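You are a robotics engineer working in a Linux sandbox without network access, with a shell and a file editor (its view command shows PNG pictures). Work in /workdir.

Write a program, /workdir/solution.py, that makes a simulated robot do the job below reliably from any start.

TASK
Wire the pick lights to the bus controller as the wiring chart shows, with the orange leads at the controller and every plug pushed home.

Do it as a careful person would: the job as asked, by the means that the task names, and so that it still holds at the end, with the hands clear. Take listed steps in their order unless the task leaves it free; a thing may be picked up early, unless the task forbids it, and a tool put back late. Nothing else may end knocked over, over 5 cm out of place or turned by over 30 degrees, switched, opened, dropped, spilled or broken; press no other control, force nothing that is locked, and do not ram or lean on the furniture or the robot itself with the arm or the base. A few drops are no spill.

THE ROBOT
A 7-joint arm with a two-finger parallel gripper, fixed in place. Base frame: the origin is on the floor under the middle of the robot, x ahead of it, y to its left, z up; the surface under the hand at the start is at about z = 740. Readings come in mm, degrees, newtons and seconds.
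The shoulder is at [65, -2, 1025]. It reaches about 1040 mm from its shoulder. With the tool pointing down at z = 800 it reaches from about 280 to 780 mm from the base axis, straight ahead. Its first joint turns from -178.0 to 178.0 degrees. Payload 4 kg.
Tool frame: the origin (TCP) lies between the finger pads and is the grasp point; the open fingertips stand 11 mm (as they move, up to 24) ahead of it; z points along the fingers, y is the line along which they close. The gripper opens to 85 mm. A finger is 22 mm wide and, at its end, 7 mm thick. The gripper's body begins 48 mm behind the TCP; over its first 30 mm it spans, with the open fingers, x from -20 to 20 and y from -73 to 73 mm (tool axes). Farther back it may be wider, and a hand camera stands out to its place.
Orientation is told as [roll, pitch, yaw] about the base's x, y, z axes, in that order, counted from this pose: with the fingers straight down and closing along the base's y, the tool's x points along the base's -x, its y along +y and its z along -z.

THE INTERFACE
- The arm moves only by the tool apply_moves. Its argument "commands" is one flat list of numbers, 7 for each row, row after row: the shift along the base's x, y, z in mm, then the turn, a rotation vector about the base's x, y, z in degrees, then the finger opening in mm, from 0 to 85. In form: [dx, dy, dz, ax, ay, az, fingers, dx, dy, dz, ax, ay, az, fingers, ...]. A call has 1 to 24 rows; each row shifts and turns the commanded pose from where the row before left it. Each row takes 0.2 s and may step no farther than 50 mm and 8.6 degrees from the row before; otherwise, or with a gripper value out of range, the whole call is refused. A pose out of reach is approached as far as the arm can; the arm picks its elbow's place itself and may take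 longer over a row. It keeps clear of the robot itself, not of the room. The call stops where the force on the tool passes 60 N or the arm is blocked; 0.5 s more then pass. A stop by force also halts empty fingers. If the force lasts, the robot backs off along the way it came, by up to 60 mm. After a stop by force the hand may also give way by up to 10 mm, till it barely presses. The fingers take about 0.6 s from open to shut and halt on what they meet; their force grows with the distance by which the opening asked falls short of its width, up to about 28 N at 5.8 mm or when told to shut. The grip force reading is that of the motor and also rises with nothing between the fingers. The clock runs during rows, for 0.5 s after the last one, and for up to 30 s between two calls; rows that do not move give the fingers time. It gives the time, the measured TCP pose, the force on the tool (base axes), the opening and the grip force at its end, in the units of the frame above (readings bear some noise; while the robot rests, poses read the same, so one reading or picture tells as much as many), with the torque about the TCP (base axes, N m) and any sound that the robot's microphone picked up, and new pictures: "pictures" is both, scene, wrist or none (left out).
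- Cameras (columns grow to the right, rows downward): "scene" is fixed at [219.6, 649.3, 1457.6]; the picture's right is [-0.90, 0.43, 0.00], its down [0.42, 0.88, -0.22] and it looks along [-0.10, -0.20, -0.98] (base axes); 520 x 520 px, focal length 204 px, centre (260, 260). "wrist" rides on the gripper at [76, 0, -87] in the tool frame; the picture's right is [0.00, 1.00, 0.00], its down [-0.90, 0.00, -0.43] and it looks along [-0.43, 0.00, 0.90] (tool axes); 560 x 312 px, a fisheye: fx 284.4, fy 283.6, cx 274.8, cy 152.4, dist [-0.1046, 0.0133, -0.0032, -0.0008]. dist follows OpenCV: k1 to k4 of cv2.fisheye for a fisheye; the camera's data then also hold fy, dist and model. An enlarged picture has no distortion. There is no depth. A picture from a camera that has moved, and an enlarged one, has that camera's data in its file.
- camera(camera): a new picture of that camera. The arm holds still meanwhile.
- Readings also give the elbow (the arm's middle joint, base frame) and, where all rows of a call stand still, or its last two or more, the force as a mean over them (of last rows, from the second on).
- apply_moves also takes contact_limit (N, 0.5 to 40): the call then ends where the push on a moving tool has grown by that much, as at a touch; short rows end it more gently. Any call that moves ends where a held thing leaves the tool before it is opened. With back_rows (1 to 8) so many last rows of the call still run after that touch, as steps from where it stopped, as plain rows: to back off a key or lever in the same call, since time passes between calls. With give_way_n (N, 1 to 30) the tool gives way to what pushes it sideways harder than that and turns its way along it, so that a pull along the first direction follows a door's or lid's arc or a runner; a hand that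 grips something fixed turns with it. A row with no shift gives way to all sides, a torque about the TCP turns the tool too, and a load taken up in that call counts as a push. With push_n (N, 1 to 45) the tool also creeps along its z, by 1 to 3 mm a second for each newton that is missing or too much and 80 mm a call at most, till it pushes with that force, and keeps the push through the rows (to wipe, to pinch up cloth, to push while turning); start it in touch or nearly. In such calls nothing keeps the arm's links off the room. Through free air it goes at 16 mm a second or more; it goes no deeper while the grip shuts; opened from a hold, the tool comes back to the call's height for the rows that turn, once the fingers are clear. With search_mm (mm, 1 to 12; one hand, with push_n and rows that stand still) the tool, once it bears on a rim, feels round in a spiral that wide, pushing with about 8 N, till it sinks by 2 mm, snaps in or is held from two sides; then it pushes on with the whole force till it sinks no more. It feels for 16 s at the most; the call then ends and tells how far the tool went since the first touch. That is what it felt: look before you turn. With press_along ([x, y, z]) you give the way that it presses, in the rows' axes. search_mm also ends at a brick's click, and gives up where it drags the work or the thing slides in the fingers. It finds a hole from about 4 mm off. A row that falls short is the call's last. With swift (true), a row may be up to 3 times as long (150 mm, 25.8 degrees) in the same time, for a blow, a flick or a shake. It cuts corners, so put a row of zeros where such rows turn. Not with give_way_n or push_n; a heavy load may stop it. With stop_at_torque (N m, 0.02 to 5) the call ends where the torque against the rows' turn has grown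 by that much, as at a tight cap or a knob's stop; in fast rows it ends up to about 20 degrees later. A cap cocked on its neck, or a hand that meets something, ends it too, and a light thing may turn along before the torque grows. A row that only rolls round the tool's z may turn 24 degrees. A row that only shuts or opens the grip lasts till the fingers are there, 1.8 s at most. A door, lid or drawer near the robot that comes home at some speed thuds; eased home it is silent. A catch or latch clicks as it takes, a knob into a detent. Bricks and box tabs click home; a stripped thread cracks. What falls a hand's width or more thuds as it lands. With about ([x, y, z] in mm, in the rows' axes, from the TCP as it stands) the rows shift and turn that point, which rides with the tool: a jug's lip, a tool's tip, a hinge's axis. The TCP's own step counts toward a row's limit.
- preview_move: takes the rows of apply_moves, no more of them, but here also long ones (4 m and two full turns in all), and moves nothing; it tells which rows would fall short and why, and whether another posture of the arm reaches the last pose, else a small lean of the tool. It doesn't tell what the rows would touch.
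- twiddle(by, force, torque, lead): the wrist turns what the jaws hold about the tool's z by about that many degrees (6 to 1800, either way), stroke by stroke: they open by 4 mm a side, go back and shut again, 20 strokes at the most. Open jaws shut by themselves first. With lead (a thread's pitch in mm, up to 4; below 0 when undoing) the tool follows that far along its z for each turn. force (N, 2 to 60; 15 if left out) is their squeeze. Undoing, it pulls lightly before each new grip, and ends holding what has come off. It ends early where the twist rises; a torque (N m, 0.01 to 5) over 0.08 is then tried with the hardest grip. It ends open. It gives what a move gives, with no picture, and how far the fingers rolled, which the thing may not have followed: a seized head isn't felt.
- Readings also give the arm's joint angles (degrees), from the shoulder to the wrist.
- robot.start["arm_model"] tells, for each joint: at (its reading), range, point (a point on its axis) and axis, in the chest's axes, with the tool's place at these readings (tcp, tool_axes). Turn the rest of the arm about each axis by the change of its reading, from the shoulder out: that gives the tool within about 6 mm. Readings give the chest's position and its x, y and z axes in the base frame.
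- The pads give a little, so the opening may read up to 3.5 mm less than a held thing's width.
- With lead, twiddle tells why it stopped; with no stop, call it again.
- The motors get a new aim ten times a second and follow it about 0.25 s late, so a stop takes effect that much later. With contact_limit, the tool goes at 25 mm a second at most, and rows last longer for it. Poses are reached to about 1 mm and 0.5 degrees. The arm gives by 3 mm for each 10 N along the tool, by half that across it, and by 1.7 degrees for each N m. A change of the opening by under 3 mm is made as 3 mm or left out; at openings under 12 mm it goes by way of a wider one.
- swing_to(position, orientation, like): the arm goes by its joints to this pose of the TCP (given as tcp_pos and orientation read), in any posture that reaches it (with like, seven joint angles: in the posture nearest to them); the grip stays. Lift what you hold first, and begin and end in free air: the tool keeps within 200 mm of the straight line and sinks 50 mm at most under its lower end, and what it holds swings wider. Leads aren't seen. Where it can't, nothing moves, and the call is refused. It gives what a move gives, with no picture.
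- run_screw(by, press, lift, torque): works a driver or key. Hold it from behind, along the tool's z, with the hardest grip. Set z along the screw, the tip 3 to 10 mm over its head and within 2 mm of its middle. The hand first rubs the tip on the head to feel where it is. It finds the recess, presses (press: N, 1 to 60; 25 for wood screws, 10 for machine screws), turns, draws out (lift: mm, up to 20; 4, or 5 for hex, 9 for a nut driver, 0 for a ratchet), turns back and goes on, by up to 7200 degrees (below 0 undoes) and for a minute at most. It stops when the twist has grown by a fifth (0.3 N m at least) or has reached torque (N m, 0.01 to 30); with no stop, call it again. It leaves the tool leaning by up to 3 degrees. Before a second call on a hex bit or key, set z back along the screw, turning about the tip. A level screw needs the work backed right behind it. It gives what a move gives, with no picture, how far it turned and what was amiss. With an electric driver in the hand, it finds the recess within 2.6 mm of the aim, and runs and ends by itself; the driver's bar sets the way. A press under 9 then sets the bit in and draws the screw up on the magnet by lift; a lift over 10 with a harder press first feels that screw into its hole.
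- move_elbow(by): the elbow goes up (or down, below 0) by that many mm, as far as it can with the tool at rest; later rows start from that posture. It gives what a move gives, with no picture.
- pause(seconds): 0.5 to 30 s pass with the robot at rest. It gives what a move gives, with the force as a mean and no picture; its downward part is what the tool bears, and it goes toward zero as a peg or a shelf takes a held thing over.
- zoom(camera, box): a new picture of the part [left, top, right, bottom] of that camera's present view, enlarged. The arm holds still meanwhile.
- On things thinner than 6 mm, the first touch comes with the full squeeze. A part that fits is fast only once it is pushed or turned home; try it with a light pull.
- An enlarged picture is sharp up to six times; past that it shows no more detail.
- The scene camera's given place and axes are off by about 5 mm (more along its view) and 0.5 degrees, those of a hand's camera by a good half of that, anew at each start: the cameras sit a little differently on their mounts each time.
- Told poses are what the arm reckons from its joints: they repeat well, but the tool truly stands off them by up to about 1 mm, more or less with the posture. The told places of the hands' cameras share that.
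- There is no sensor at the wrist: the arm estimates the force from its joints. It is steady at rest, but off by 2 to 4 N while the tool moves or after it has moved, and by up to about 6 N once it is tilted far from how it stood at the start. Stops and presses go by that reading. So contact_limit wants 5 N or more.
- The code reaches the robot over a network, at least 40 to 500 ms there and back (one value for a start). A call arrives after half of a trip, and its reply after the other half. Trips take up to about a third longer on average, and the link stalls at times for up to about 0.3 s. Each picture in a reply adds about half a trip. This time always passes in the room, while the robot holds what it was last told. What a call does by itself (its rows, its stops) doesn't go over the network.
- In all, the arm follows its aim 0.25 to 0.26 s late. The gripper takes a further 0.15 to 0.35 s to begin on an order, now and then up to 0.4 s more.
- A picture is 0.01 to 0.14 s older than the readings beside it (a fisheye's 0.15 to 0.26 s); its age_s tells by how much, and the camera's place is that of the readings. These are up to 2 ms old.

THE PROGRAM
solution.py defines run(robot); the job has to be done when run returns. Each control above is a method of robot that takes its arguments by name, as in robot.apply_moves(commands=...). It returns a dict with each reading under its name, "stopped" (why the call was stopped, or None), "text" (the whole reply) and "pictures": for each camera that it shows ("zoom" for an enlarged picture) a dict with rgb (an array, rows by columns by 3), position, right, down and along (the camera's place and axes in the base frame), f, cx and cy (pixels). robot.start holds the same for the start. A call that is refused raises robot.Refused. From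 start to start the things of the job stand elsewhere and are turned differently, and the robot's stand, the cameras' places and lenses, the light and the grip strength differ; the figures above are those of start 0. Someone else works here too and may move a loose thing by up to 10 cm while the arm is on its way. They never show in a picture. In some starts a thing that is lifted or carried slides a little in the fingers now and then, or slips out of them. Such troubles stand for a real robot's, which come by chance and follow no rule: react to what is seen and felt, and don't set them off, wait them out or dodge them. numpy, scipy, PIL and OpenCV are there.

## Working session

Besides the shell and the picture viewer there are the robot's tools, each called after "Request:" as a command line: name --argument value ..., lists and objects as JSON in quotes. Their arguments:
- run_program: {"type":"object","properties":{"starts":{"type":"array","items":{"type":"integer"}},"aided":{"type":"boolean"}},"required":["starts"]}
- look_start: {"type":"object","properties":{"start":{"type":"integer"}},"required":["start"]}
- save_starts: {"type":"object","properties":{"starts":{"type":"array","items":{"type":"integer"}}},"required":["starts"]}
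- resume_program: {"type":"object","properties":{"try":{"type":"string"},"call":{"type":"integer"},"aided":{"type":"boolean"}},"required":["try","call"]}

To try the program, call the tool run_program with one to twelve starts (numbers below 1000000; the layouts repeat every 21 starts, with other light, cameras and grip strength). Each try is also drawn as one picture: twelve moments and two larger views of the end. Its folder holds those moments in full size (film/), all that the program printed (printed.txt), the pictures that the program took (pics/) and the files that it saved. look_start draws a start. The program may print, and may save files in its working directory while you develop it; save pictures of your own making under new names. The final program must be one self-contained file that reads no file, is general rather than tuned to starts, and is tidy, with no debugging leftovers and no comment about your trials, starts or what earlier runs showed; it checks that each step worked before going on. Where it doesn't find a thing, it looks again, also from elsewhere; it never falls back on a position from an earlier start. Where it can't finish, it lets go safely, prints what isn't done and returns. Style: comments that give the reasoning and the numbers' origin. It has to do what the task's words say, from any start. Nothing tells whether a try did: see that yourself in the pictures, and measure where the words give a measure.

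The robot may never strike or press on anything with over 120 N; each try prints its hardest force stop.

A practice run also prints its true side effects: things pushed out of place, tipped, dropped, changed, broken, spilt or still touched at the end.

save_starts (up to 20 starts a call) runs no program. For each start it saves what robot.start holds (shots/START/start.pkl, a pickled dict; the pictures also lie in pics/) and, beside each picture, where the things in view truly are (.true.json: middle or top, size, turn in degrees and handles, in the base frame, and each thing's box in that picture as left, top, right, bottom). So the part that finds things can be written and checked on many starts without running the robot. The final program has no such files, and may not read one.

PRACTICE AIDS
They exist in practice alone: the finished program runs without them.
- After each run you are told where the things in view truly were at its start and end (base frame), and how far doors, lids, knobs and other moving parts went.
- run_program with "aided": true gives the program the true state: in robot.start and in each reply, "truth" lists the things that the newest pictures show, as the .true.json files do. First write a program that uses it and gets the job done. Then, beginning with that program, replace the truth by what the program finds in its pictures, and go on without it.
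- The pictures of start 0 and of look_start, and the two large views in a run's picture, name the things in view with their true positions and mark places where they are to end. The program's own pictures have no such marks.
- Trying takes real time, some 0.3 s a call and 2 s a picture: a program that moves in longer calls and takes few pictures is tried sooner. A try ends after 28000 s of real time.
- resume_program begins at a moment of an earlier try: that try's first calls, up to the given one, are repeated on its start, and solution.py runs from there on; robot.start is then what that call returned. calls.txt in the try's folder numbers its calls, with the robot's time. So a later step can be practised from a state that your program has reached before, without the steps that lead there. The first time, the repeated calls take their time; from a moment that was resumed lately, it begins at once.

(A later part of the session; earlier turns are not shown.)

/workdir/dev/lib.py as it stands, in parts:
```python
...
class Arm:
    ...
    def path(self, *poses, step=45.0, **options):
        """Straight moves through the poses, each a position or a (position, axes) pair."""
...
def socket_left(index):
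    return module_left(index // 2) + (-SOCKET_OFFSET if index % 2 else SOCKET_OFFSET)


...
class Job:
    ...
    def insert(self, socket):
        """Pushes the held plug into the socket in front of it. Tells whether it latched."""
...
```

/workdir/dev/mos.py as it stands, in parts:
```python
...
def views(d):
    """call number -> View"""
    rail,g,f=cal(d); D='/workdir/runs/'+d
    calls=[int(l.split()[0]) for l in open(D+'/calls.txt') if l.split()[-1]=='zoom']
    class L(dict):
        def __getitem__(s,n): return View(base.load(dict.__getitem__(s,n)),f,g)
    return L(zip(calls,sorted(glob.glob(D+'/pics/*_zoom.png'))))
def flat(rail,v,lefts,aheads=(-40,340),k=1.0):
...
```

```bash
cd /workdir && W=135 dev/ev 014_start8 '^next_step|^find_again|^plan_shift|MISHAP|pop|^gaps|^press F|STOP' 62
```

```text
#30 next_step ==== (-68,93,8|0) -> 2 [1.0s]
#32 find_again (-66,93,8|0) strays 0 
#53 next_step ==== (-63,32,8|-30) -> 7 [0.9s]
#55 find_again (-63,32,8|-30) strays 0 
#76 next_step ==== (-73,194,8|26) -> 4 [0.7s]
#78 find_again (-72,194,8|26) strays 0 
#99 next_step ==== (-99,249,8|47) -> 1 [0.7s]
#101 find_again (-99,249,8|47) strays 0 
#122 next_step ==== (-4,380,8|-18) -> 3 [0.6s]
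#124 find_again (-4,381,8|-19) strays 0 
#147 next_step ==== (-92,310,8|48) -> 0 
#149 find_again (-92,310,8|48) strays 0 
#170 next_step ==== (-86,-128,8|5) -> 8 
#172 find_again (-86,-127,8|5) strays 0 
#191 next_step ==== (-68,-41,8|22) -> 5 
#193 find_again (-68,-41,8|22) strays 68 
#193 plan_shift (-68,-41,8|22) body=False [[-127.0, -65.0, 24.0], [-242.0, -70.0, 28.0]] 
#206 next_step ==== (-208,-20,8|61) -> 5 
#208 find_again (-207,-19,8|61) strays 0 
#227 next_step ==== (-69,-242,8|24) -> 11 
#229 find_again (-69,-242,8|24) strays 0 
#246 next_step ==== (-79,-169,8|39) -> 6 
#248 find_again (-78,-168,8|39) strays 0 
#267 next_step ==== (-137,-339,8|-4) -> 10 
#269 find_again (-137,-338,8|-4) strays 0 
#286 next_step ==== (-128,-124,8|49) -> 9 
#288 find_again (-128,-124,8|49) strays 107 
#288 plan_shift (-128,-124,8|49) body=False [[-135.0, -187.0, 24.0], [-102.0, -237.0, 28.0]] 
#298 next_step ==== (-120,-122,8|58) -> 9 
#300 find_again (-118,-123,8|55) strays 235 
#300 plan_shift (-118,-123,8|55) body=False [[-131.0, -211.0, 24.0], [-142.0, -295.0, 28.0]] 
#300    #306 t472 apply -143.7 -295.2 27.3 F -0 -1 -0 w 2.4 43.8 J -4 64 -52 77 -127 -63 -45  heard: pop
#318 gaps {0: -0.4, 1: -0.6, 2: 1.4, 3: -0.6, 4: -0.1, 5: 0.4, 6: None, 7: 0.2, 8: -1.0, 10: -1.0, 11: -0.8} 
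#320 next_step ==== (-96,-85,8|45) -> 6 
#322 find_again (-96,-84,8|43) strays 0 
#325 MISHAP in pick a cable lies over the plug
#330 next_step ==== (-129,-149,8|57) -> 9 
#332 find_again (-129,-149,8|57) strays 214 
#332 plan_shift (-129,-149,8|57) body=False [[-158.0, -285.0, 24.0], [-149.0, -345.0, 28.0]] 
#344 next_step ==== (-108,-93,8|50) -> 6 
#346 find_again (-109,-92,8|48) strays 26 
#346 plan_shift (-109,-92,8|48) body=False [[-196.0, -211.0, 24.0], [-232.0, -194.0, 28.0]] 
#358 next_step ==== (-95,-96,8|37) -> 6 
#360 find_again (-95,-94,8|34) strays 3 
#363 MISHAP in pick a cable lies over the plug
#368 next_step ==== (-140,-135,8|65) -> 9 
#370 find_again (-140,-135,8|65) strays 36 
#370 plan_shift (-140,-135,8|65) body=False [[-172.0, -204.0, 24.0], [-150.0, -286.0, 28.0]] 
#382 next_step ==== (-138,-152,8|58) -> 9 
#384 find_again (-138,-152,8|58) strays 151 
#384 plan_shift (-138,-152,8|58) body=False [[-161.0, -274.0, 24.0], [-171.0, -334.0, 28.0]] 
#384    #390 t603 apply -171.0 -333.2 27.9 F 0 -1 2 w 2.4 43.8 J -10 64 -55 79 -124 -64 -15  heard: pop
#404 gaps {0: -0.8, 1: -0.2, 2: 1.0, 3: -0.9, 4: -0.9, 5: 0.2, 7: -0.0, 8: -1.0, 10: -0.7, 11: None} 
#408 next_step ==== (-220,-197,8|103) -> 9 
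#410 find_again (-220,-197,8|103) strays 38 
#410 plan_shift (-220,-197,8|103) body=False [[-211.0, -237.0, 24.0], [-295.0, -315.0, 28.0]] 
#424 next_step ==== (-294,-285,8|109) -> 9 
#426 find_again (-293,-285,8|108) strays 0 
#426 plan_shift (-293,-285,8|108) body=True [[-293.0, -285.0, 26.0], [-269.0, -292.0, 30.0]] 
#436 next_step ==== (-260,-271,8|68) -> 9 
#438 find_again (-259,-270,8|68) strays 0 
#456 next_step ==== (-188,-205,8|19) -> 6 
```

```bash
cd /workdir && python3 dev/mos.py 0.7 3 014_start8:225,244,265,284,288,300
```

```text
(no output)
```

View /workdir/v/a.png

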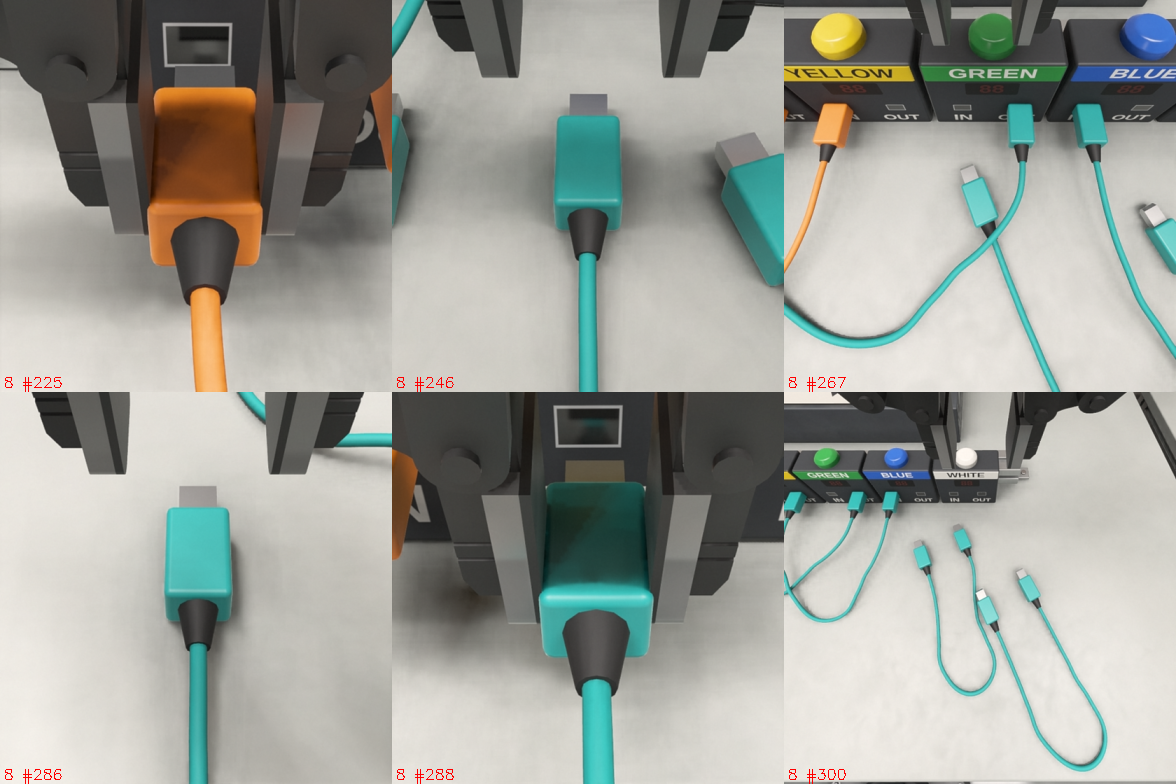

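```bash
cd /workdir && ls runs/014_start8/pics | head -3; ls runs/014_start8/pics | sort -n | tail -3; ls runs/014_start8/pics/*zoom.png | wc -l; grep -c zoom runs/014_start8/calls.txt; sed -i "s#sorted(glob.glob(D+'/pics/\*_zoom.png'))#sorted(glob.glob(D+'/pics/*_zoom.png'),key=lambda p:int(os.path.basename(p).split('_')[0]))#" dev/mos.py; python3 dev/mos.py 0.7 3 014_start8:227,246,267,286,288,300
```

```text
000_scene.json
000_scene.png
000_wrist.json
1066_zoom.png
1068_zoom.json
1068_zoom.png
227
227
```

View /workdir/v/a.png

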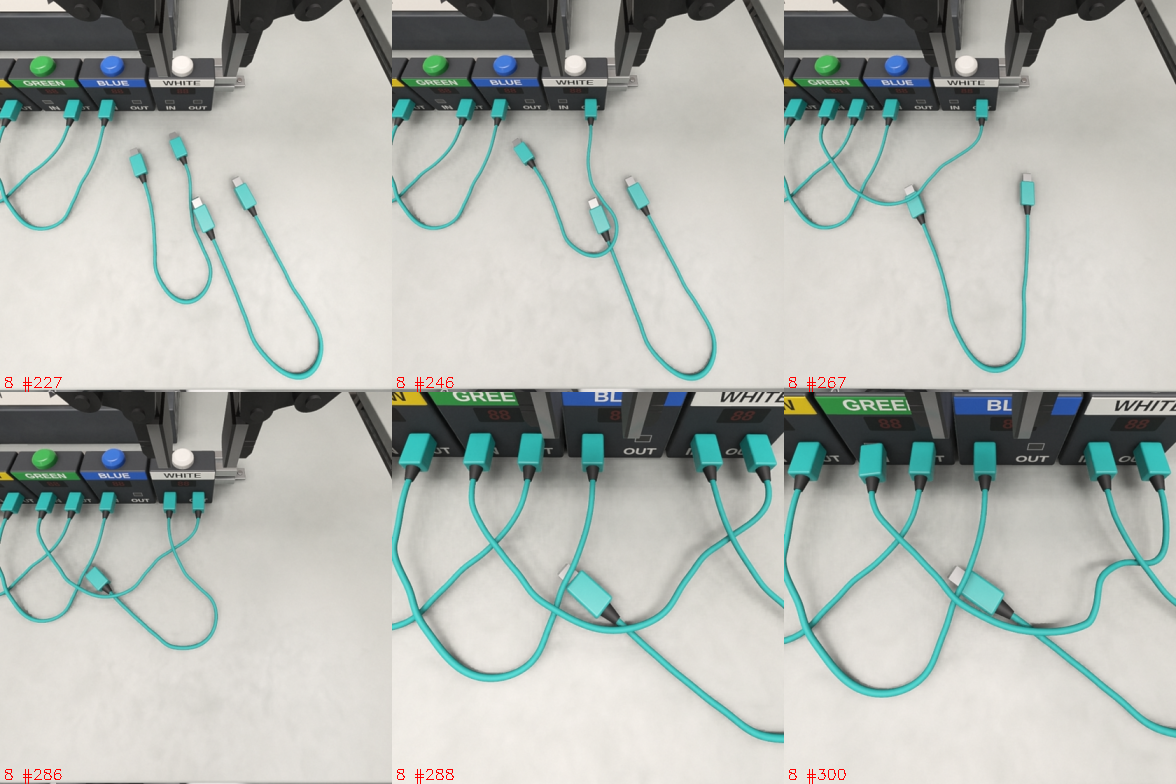

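```bash
cd /workdir && P='^next_step|^find_again.*strays [1-9]|^plan_shift|MISHAP|pop|^gaps|^press F|STOP'; for s in 2 3 4; do echo "== $s"; W=118 dev/ev 014_start$s "$P" 200 | grep -v '^#[0-9]* *#.*STOP' | sed 's/\.0//g; s/\[[0-9.]*s\]//' | awk 'NR>5' | head -$((s==4?36:28)); done
```

```text
== 2
#147 next_step ==== (-34,-162,8|11) -> 6 
#170 next_step ==== (-174,-299,8|-28) -> 9 
#194 next_step ==== (-193,-356,8|-81) -> 10 
#218 next_step ==== (-206,59,8|-26) -> 8 
#241 next_step ==== (-155,90,8|73) -> 5 
#243 find_again (-153,89,8|73) strays 160 
#243 plan_shift (-153,89,8|73) body=False [[-140, 9, 24], [-121, -105, 28]] 
#243    #249 t344 apply -121.1 -100.3 30.8 F -2 3 -1 w 3.2 35 J 11 59 -46 82 -133 -58 -76  heard: pop
#262 gaps {0: -0.4, 2: None, 3: 0.4, 6: 0.2, 7: 1.5, 8: 0.3, 9: -0.2, 10: 0.3, 11: 0.4} 
#266 next_step ==== (-83,147,8|60) -> 2 
#268 find_again (-85,152,8|57) strays 60 
#268 plan_shift (-85,152,8|57) body=False [[-116, 96, 24], [-224, 55, 28]] 
#281 next_step ==== (-210,108,8|77) -> 2 
#302 next_step ==== (-147,16,8|66) -> 5 
#304 find_again (-146,15,8|66) strays 44 
#304 plan_shift (-146,15,8|66) body=False [[-163, -21, 24], [-245, -0, 28]] 
#316 next_step ==== (-231,35,8|73) -> 5 
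#338 next_step ==== (2,325,8|-11) -> 4 
#358 next_step ==== (-81,290,8|49) -> 1 
#360 find_again (-80,290,8|49) strays 39 
#360 plan_shift (-80,290,8|49) body=False [[-170, 226, 24], [-229, 230, 28]] 
#370 next_step ==== (-80,287,8|53) -> 1 
#372 find_again (-80,287,8|53) strays 15 
#372 plan_shift (-80,287,8|53) body=False [[-151, 201, 24], [-148, 86, 28]] 
#372    #381 t538 apply -149 85 131.2 F -1 1 0 w 28.4 0.2 J 22 59 -71 84 -123 -76 14  heard: pop
#391 gaps {0: 2.9, 2: -0.9, 3: None, 4: 0.6, 5: -0.6, 6: -0.3, 7: 1.5, 8: -0.2, 9: -0.2, 10: -0, 11: 0} 
#391 press False 
#407 gaps {0: 0.9} 
== 3
#149 next_step ==== (-67,-35,8|22) -> 5 
#172 next_step ==== (-235,-269,8|27) -> 6 
#195 next_step ==== (-185,-262,8|-77) -> 11 
#197 find_again (-185,-261,8|-77) strays 49 
#197 plan_shift (-185,-261,8|-77) body=False [[-159, -171, 24], [-127, -60, 28]] 
#211 next_step ==== (-179,-217,8|-82) -> 11 
#213 find_again (-179,-217,8|-82) strays 55 
#213 plan_shift (-179,-217,8|-82) body=False [[-88, -145, 24], [-71, -62, 28]] 
#227 next_step ==== (-179,-217,8|-81) -> 11 
#229 find_again (-179,-218,8|-81) strays 73 
#229 plan_shift (-179,-218,8|-81) body=False [[-119, -143, 26], [-62, -79, 30]] 
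#243 next_step ==== (-179,-218,8|-81) -> 11 
#256    #258 t363 apply -20.8 -272.9 56.1 F -11 1 2 w 19.1 27.4 J -7 70 -66 70 -115 -65 -10  heard: pop, snap
#271 gaps {0: -1.3, 3: 0.5, 5: -0.7, 6: -0.5, 8: -0.3, 9: None, 10: -0.7, 11: -0.7} 
#277 next_step ==== (-52,-211,8|-28) -> 9 
#279 find_again (-52,-211,8|-28) strays 80 
#279 plan_shift (-52,-211,8|-28) body=False [[-89, -179, 24], [-134, -139, 28]] 
#293 next_step ==== (-76,-197,8|-27) -> 9 
#316 next_step ==== (-162,103,8|-10) -> 2 
#337 next_step ==== (-160,34,8|-51) -> 7 
#359 next_step ==== (-126,297,8|28) -> 4 
#378 next_step ==== (-161,295,8|65) -> 1 
#407 gaps {0: -0.8, 1: -0.4, 2: -0.7, 3: -0.4, 4: -1.2, 5: -0.2, 6: 1.4, 7: -0.9, 8: -0.2, 9: -0.3, 10: -0.5, 11: -0.1} 
== 4
#147 next_step ==== (-182,37,8|-76) -> 7 
#171 next_step ==== (-155,-275,8|-6) -> 9 
#194 next_step ==== (-150,-338,8|-65) -> 10 
#217 next_step ==== (-92,250,8|13) -> 4 
#240 next_step ==== (-114,316,8|58) -> 1 
#259 next_step ==== (-15,304,8|40) -> 3 
#261 plan_shift (-14,305,8|40) body=True [[-78, 232, 27], [-119, 227, 31]] 
#261 MISHAP in shift_lead the fingers came down on something
#268 next_step ==== (-13,305,8|39) -> 3 
#270 plan_shift (-13,305,8|40) body=True [[-79, 233, 27], [-120, 243, 31]] 
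#270 MISHAP in shift_lead the fingers came down on something
#277 next_step ==== (-12,305,8|40) -> 3 
#279 plan_shift (-13,305,8|40) body=False [[-79, 234, 27], [-120, 245, 31]] 
#279 MISHAP in shift_lead the fingers came down on something
#290 next_step ==== (-10,307,8|39) -> 3 
#292 plan_shift (-10,306,8|40) body=False [[-76, 235, 27], [-117, 231, 31]] 
#292 MISHAP in shift_lead the fingers came down on something
#303 next_step ==== (-11,307,8|40) -> 3 
#305 plan_shift (-10,307,8|40) body=False [[-76, 235, 27], [-117, 231, 31]] 
#305 MISHAP in shift_lead the fingers came down on something
#316 next_step ==== (-10,307,8|39) -> 3 
#318 plan_shift (-10,307,8|40) body=False [[-76, 235, 27], [-117, 246, 31]] 
#318 MISHAP in shift_lead the fingers came down on something
#325 next_step ==== (-10,308,8|39) -> 3 
#327 plan_shift (-10,307,8|40) body=False [[-78, 236, 27], [-119, 233, 31]] 
#347 gaps {1: None, 2: -1.1, 4: -1.5, 5: -1.2, 6: -1, 7: -1, 8: -1.3, 9: -1.1, 10: -1, 11: -1.2} 
#349 next_step ==== (-29,237,8|-6) -> 1 
#368 next_step ==== (-25,288,8|37) -> 3 
#370 plan_shift (-25,288,8|38) body=True [[-75, 234, 27], [-116, 245, 31]] 
#370 MISHAP in shift_lead the fingers came down on something
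#377 next_step ==== (-25,286,8|38) -> 3 
#379 plan_shift (-25,286,8|39) body=True [[-76, 234, 27], [-117, 247, 31]] 
#379 MISHAP in shift_lead the fingers came down on something
#386 next_step ==== (-24,287,8|38) -> 3 
#388 plan_shift (-25,288,8|40) body=False [[-75, 234, 27], [-117, 246, 31]] 
#388 MISHAP in shift_lead the fingers came down on something
```

```bash
cd /workdir && python3 dev/mos.py 0.53 4 014_start2:218,243,360,372 014_start3:172,195,243,277 014_start4:217,259,261,379
```

```text
(no output)
```

View /workdir/v/a.png

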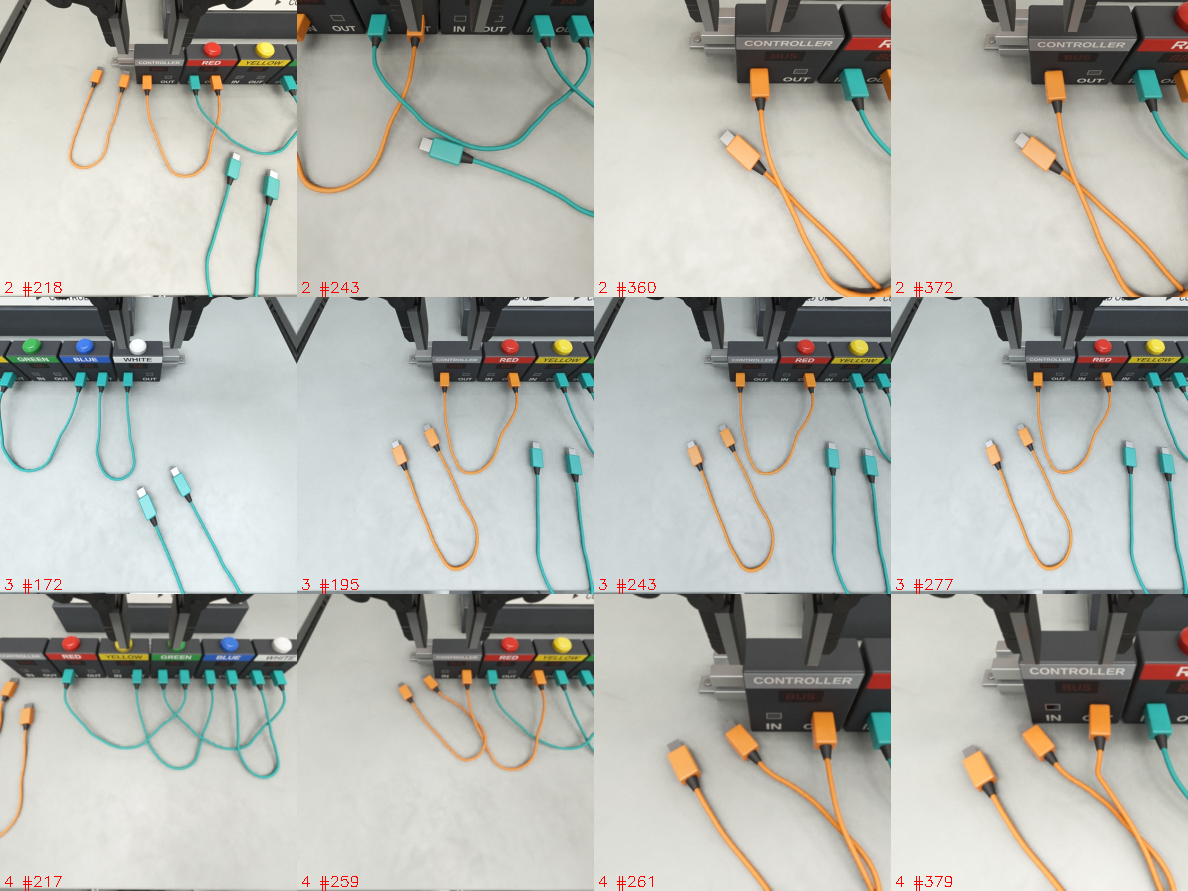

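```bash
cd /workdir && cat > dev/second.py <<'E'
import sys,re,glob; sys.path.insert(0,'/workdir/dev')
from lib import *
def data(pat):
    out=[]
    for f in sorted(glob.glob('/workdir/runs/%s/dev.txt'%pat)):
        pairs=[]; prev=None; ok=False
        for l in open(f):
            if l.startswith('rank_pairings'):
                pairs+=[(tuple(map(float,m[:4])),tuple(map(float,m[4:]))) for m in re.findall(r'\((-?\d+),(-?\d+),(\d+)\|(-?\d+)\)-\((-?\d+),(-?\d+),(\d+)\|(-?\d+)\)',l)]
            elif l.startswith('press True'): ok=True
            elif l.startswith('next_step'):
                m=re.search(r'\((-?\d+),(-?\d+),(\d+)\|(-?\d+)\) -> (\d+)',l); p=tuple(map(float,m.groups()[:4])); s=int(m.group(5))
                pr=[q for q in pairs if p in q]; pairs=[]
                if not pr: prev=None; continue
                o=pr[0][0] if pr[0][1]==p else pr[0][1]
                if o[2]>30 and prev and ok and abs(socket_left(prev[2])-o[1])<3: out.append((f.split('/')[-2],*prev,p,s))
                prev=(p,o,s) if o[2]<30 else None; ok=False
    return out
if __name__=='__main__':
    D=data('01[34]*'); R=[]
    for d,p,o,s,q,s2 in D:
        sg=1 if s2>s else -1   # mirrored so that the second plug is on the right
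        L=socket_left(s)
        R.append([p[0],sg*(p[1]-L),sg*p[3],o[0],sg*(o[1]-L),sg*o[3],q[0],sg*(q[1]-L),sg*q[3]])
    R=np.array(R); R=R[np.argsort(R[:,1])]; print(len(R))
    for r in R[::3]: print(*['%5d'%x for x in r])
    X=np.c_[R[:,[0,1,2,3,4]],np.ones(len(R))]
    for k in (6,7,8):
        c=np.linalg.lstsq(X,R[:,k],rcond=None)[0]; print(c.round(2),(X@c-R[:,k]).std().round(1),(R[:,k]-R[:,k-3]).std().round(1))
E
python3 dev/second.py
```

```text
88
  -11  -297    15     6  -361    15   -92  -236   -40
   -4  -253    18    15  -316    18   -92  -183   -48
  -76  -241   -16   -94  -305   -16  -116  -262   -51
  -76  -196    37   -39  -254    39  -151  -324   -86
  -91  -188   -28  -124  -245   -28  -123  -214   -64
 -188  -178    19  -145  -239    35  -132  -224   -53
 -118  -162   -12  -132  -227   -11  -126  -208   -65
  -59  -153   -41   -77  -195   -33   -87  -183   -37
  -90  -142    32   -62  -201    32   -29  -183   -18
 -185  -134     4  -168  -262   -14  -164  -263   -72
 -174  -126   -28  -205  -185   -28  -193  -183   -81
  -73  -121   -26  -103  -180   -27   -99  -176   -46
  -53  -112    -9   -64  -176    -9   -61  -169   -37
 -155  -102    -6  -165  -166    -9  -150  -165   -65
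  -68   -80     0   -67  -147     0   -63  -141   -30
 -227   -73    38  -152  -190    14  -144  -200   -53
 -162   -70   -10  -173  -135   -10  -160  -139   -51
  -27   -67   -31   -59  -124   -30   -62  -121   -29
 -192   -60    29  -162  -118    27  -119  -131   -49
 -186   -47   -16  -205  -109   -17  -182  -136   -76
  -49   -32     4   -43   -97     5   -41   -94   -10
  -28   -25   -24   -56   -85   -24   -58   -85   -18
 -176   -23    17  -156   -87    20  -114  -104   -28
 -120   -21    -6  -128   -87    -6  -108  -103   -39
  -81   -16    -7  -128  -126   -22  -119  -128   -50
 -220   -14    -4  -245   -63     7  -173  -110   -51
  -95    -4     0   -95   -70     0   -66   -88   -21
 -115     9    22  -100  -115     1   -86  -120   -35
  -33    14   -19   -56   -48   -19   -52   -52    -3
 -137   112     4  -153   -49   -29  -128  -103   -49
[-0.06 -0.19  0.11  0.72  0.44 20.91] 17.7 36.5
[  0.33  -0.16   0.37  -0.11   0.82 -12.91] 20.6 39.0
[-0.19 -0.09 -0.09  0.47  0.29 24.96] 9.0 28.3
```

```bash
cd /workdir && python3 dev/mos.py 0.53 4 014_start3:191,197,213,245,248,256,266,407
```

```text
(no output)
```

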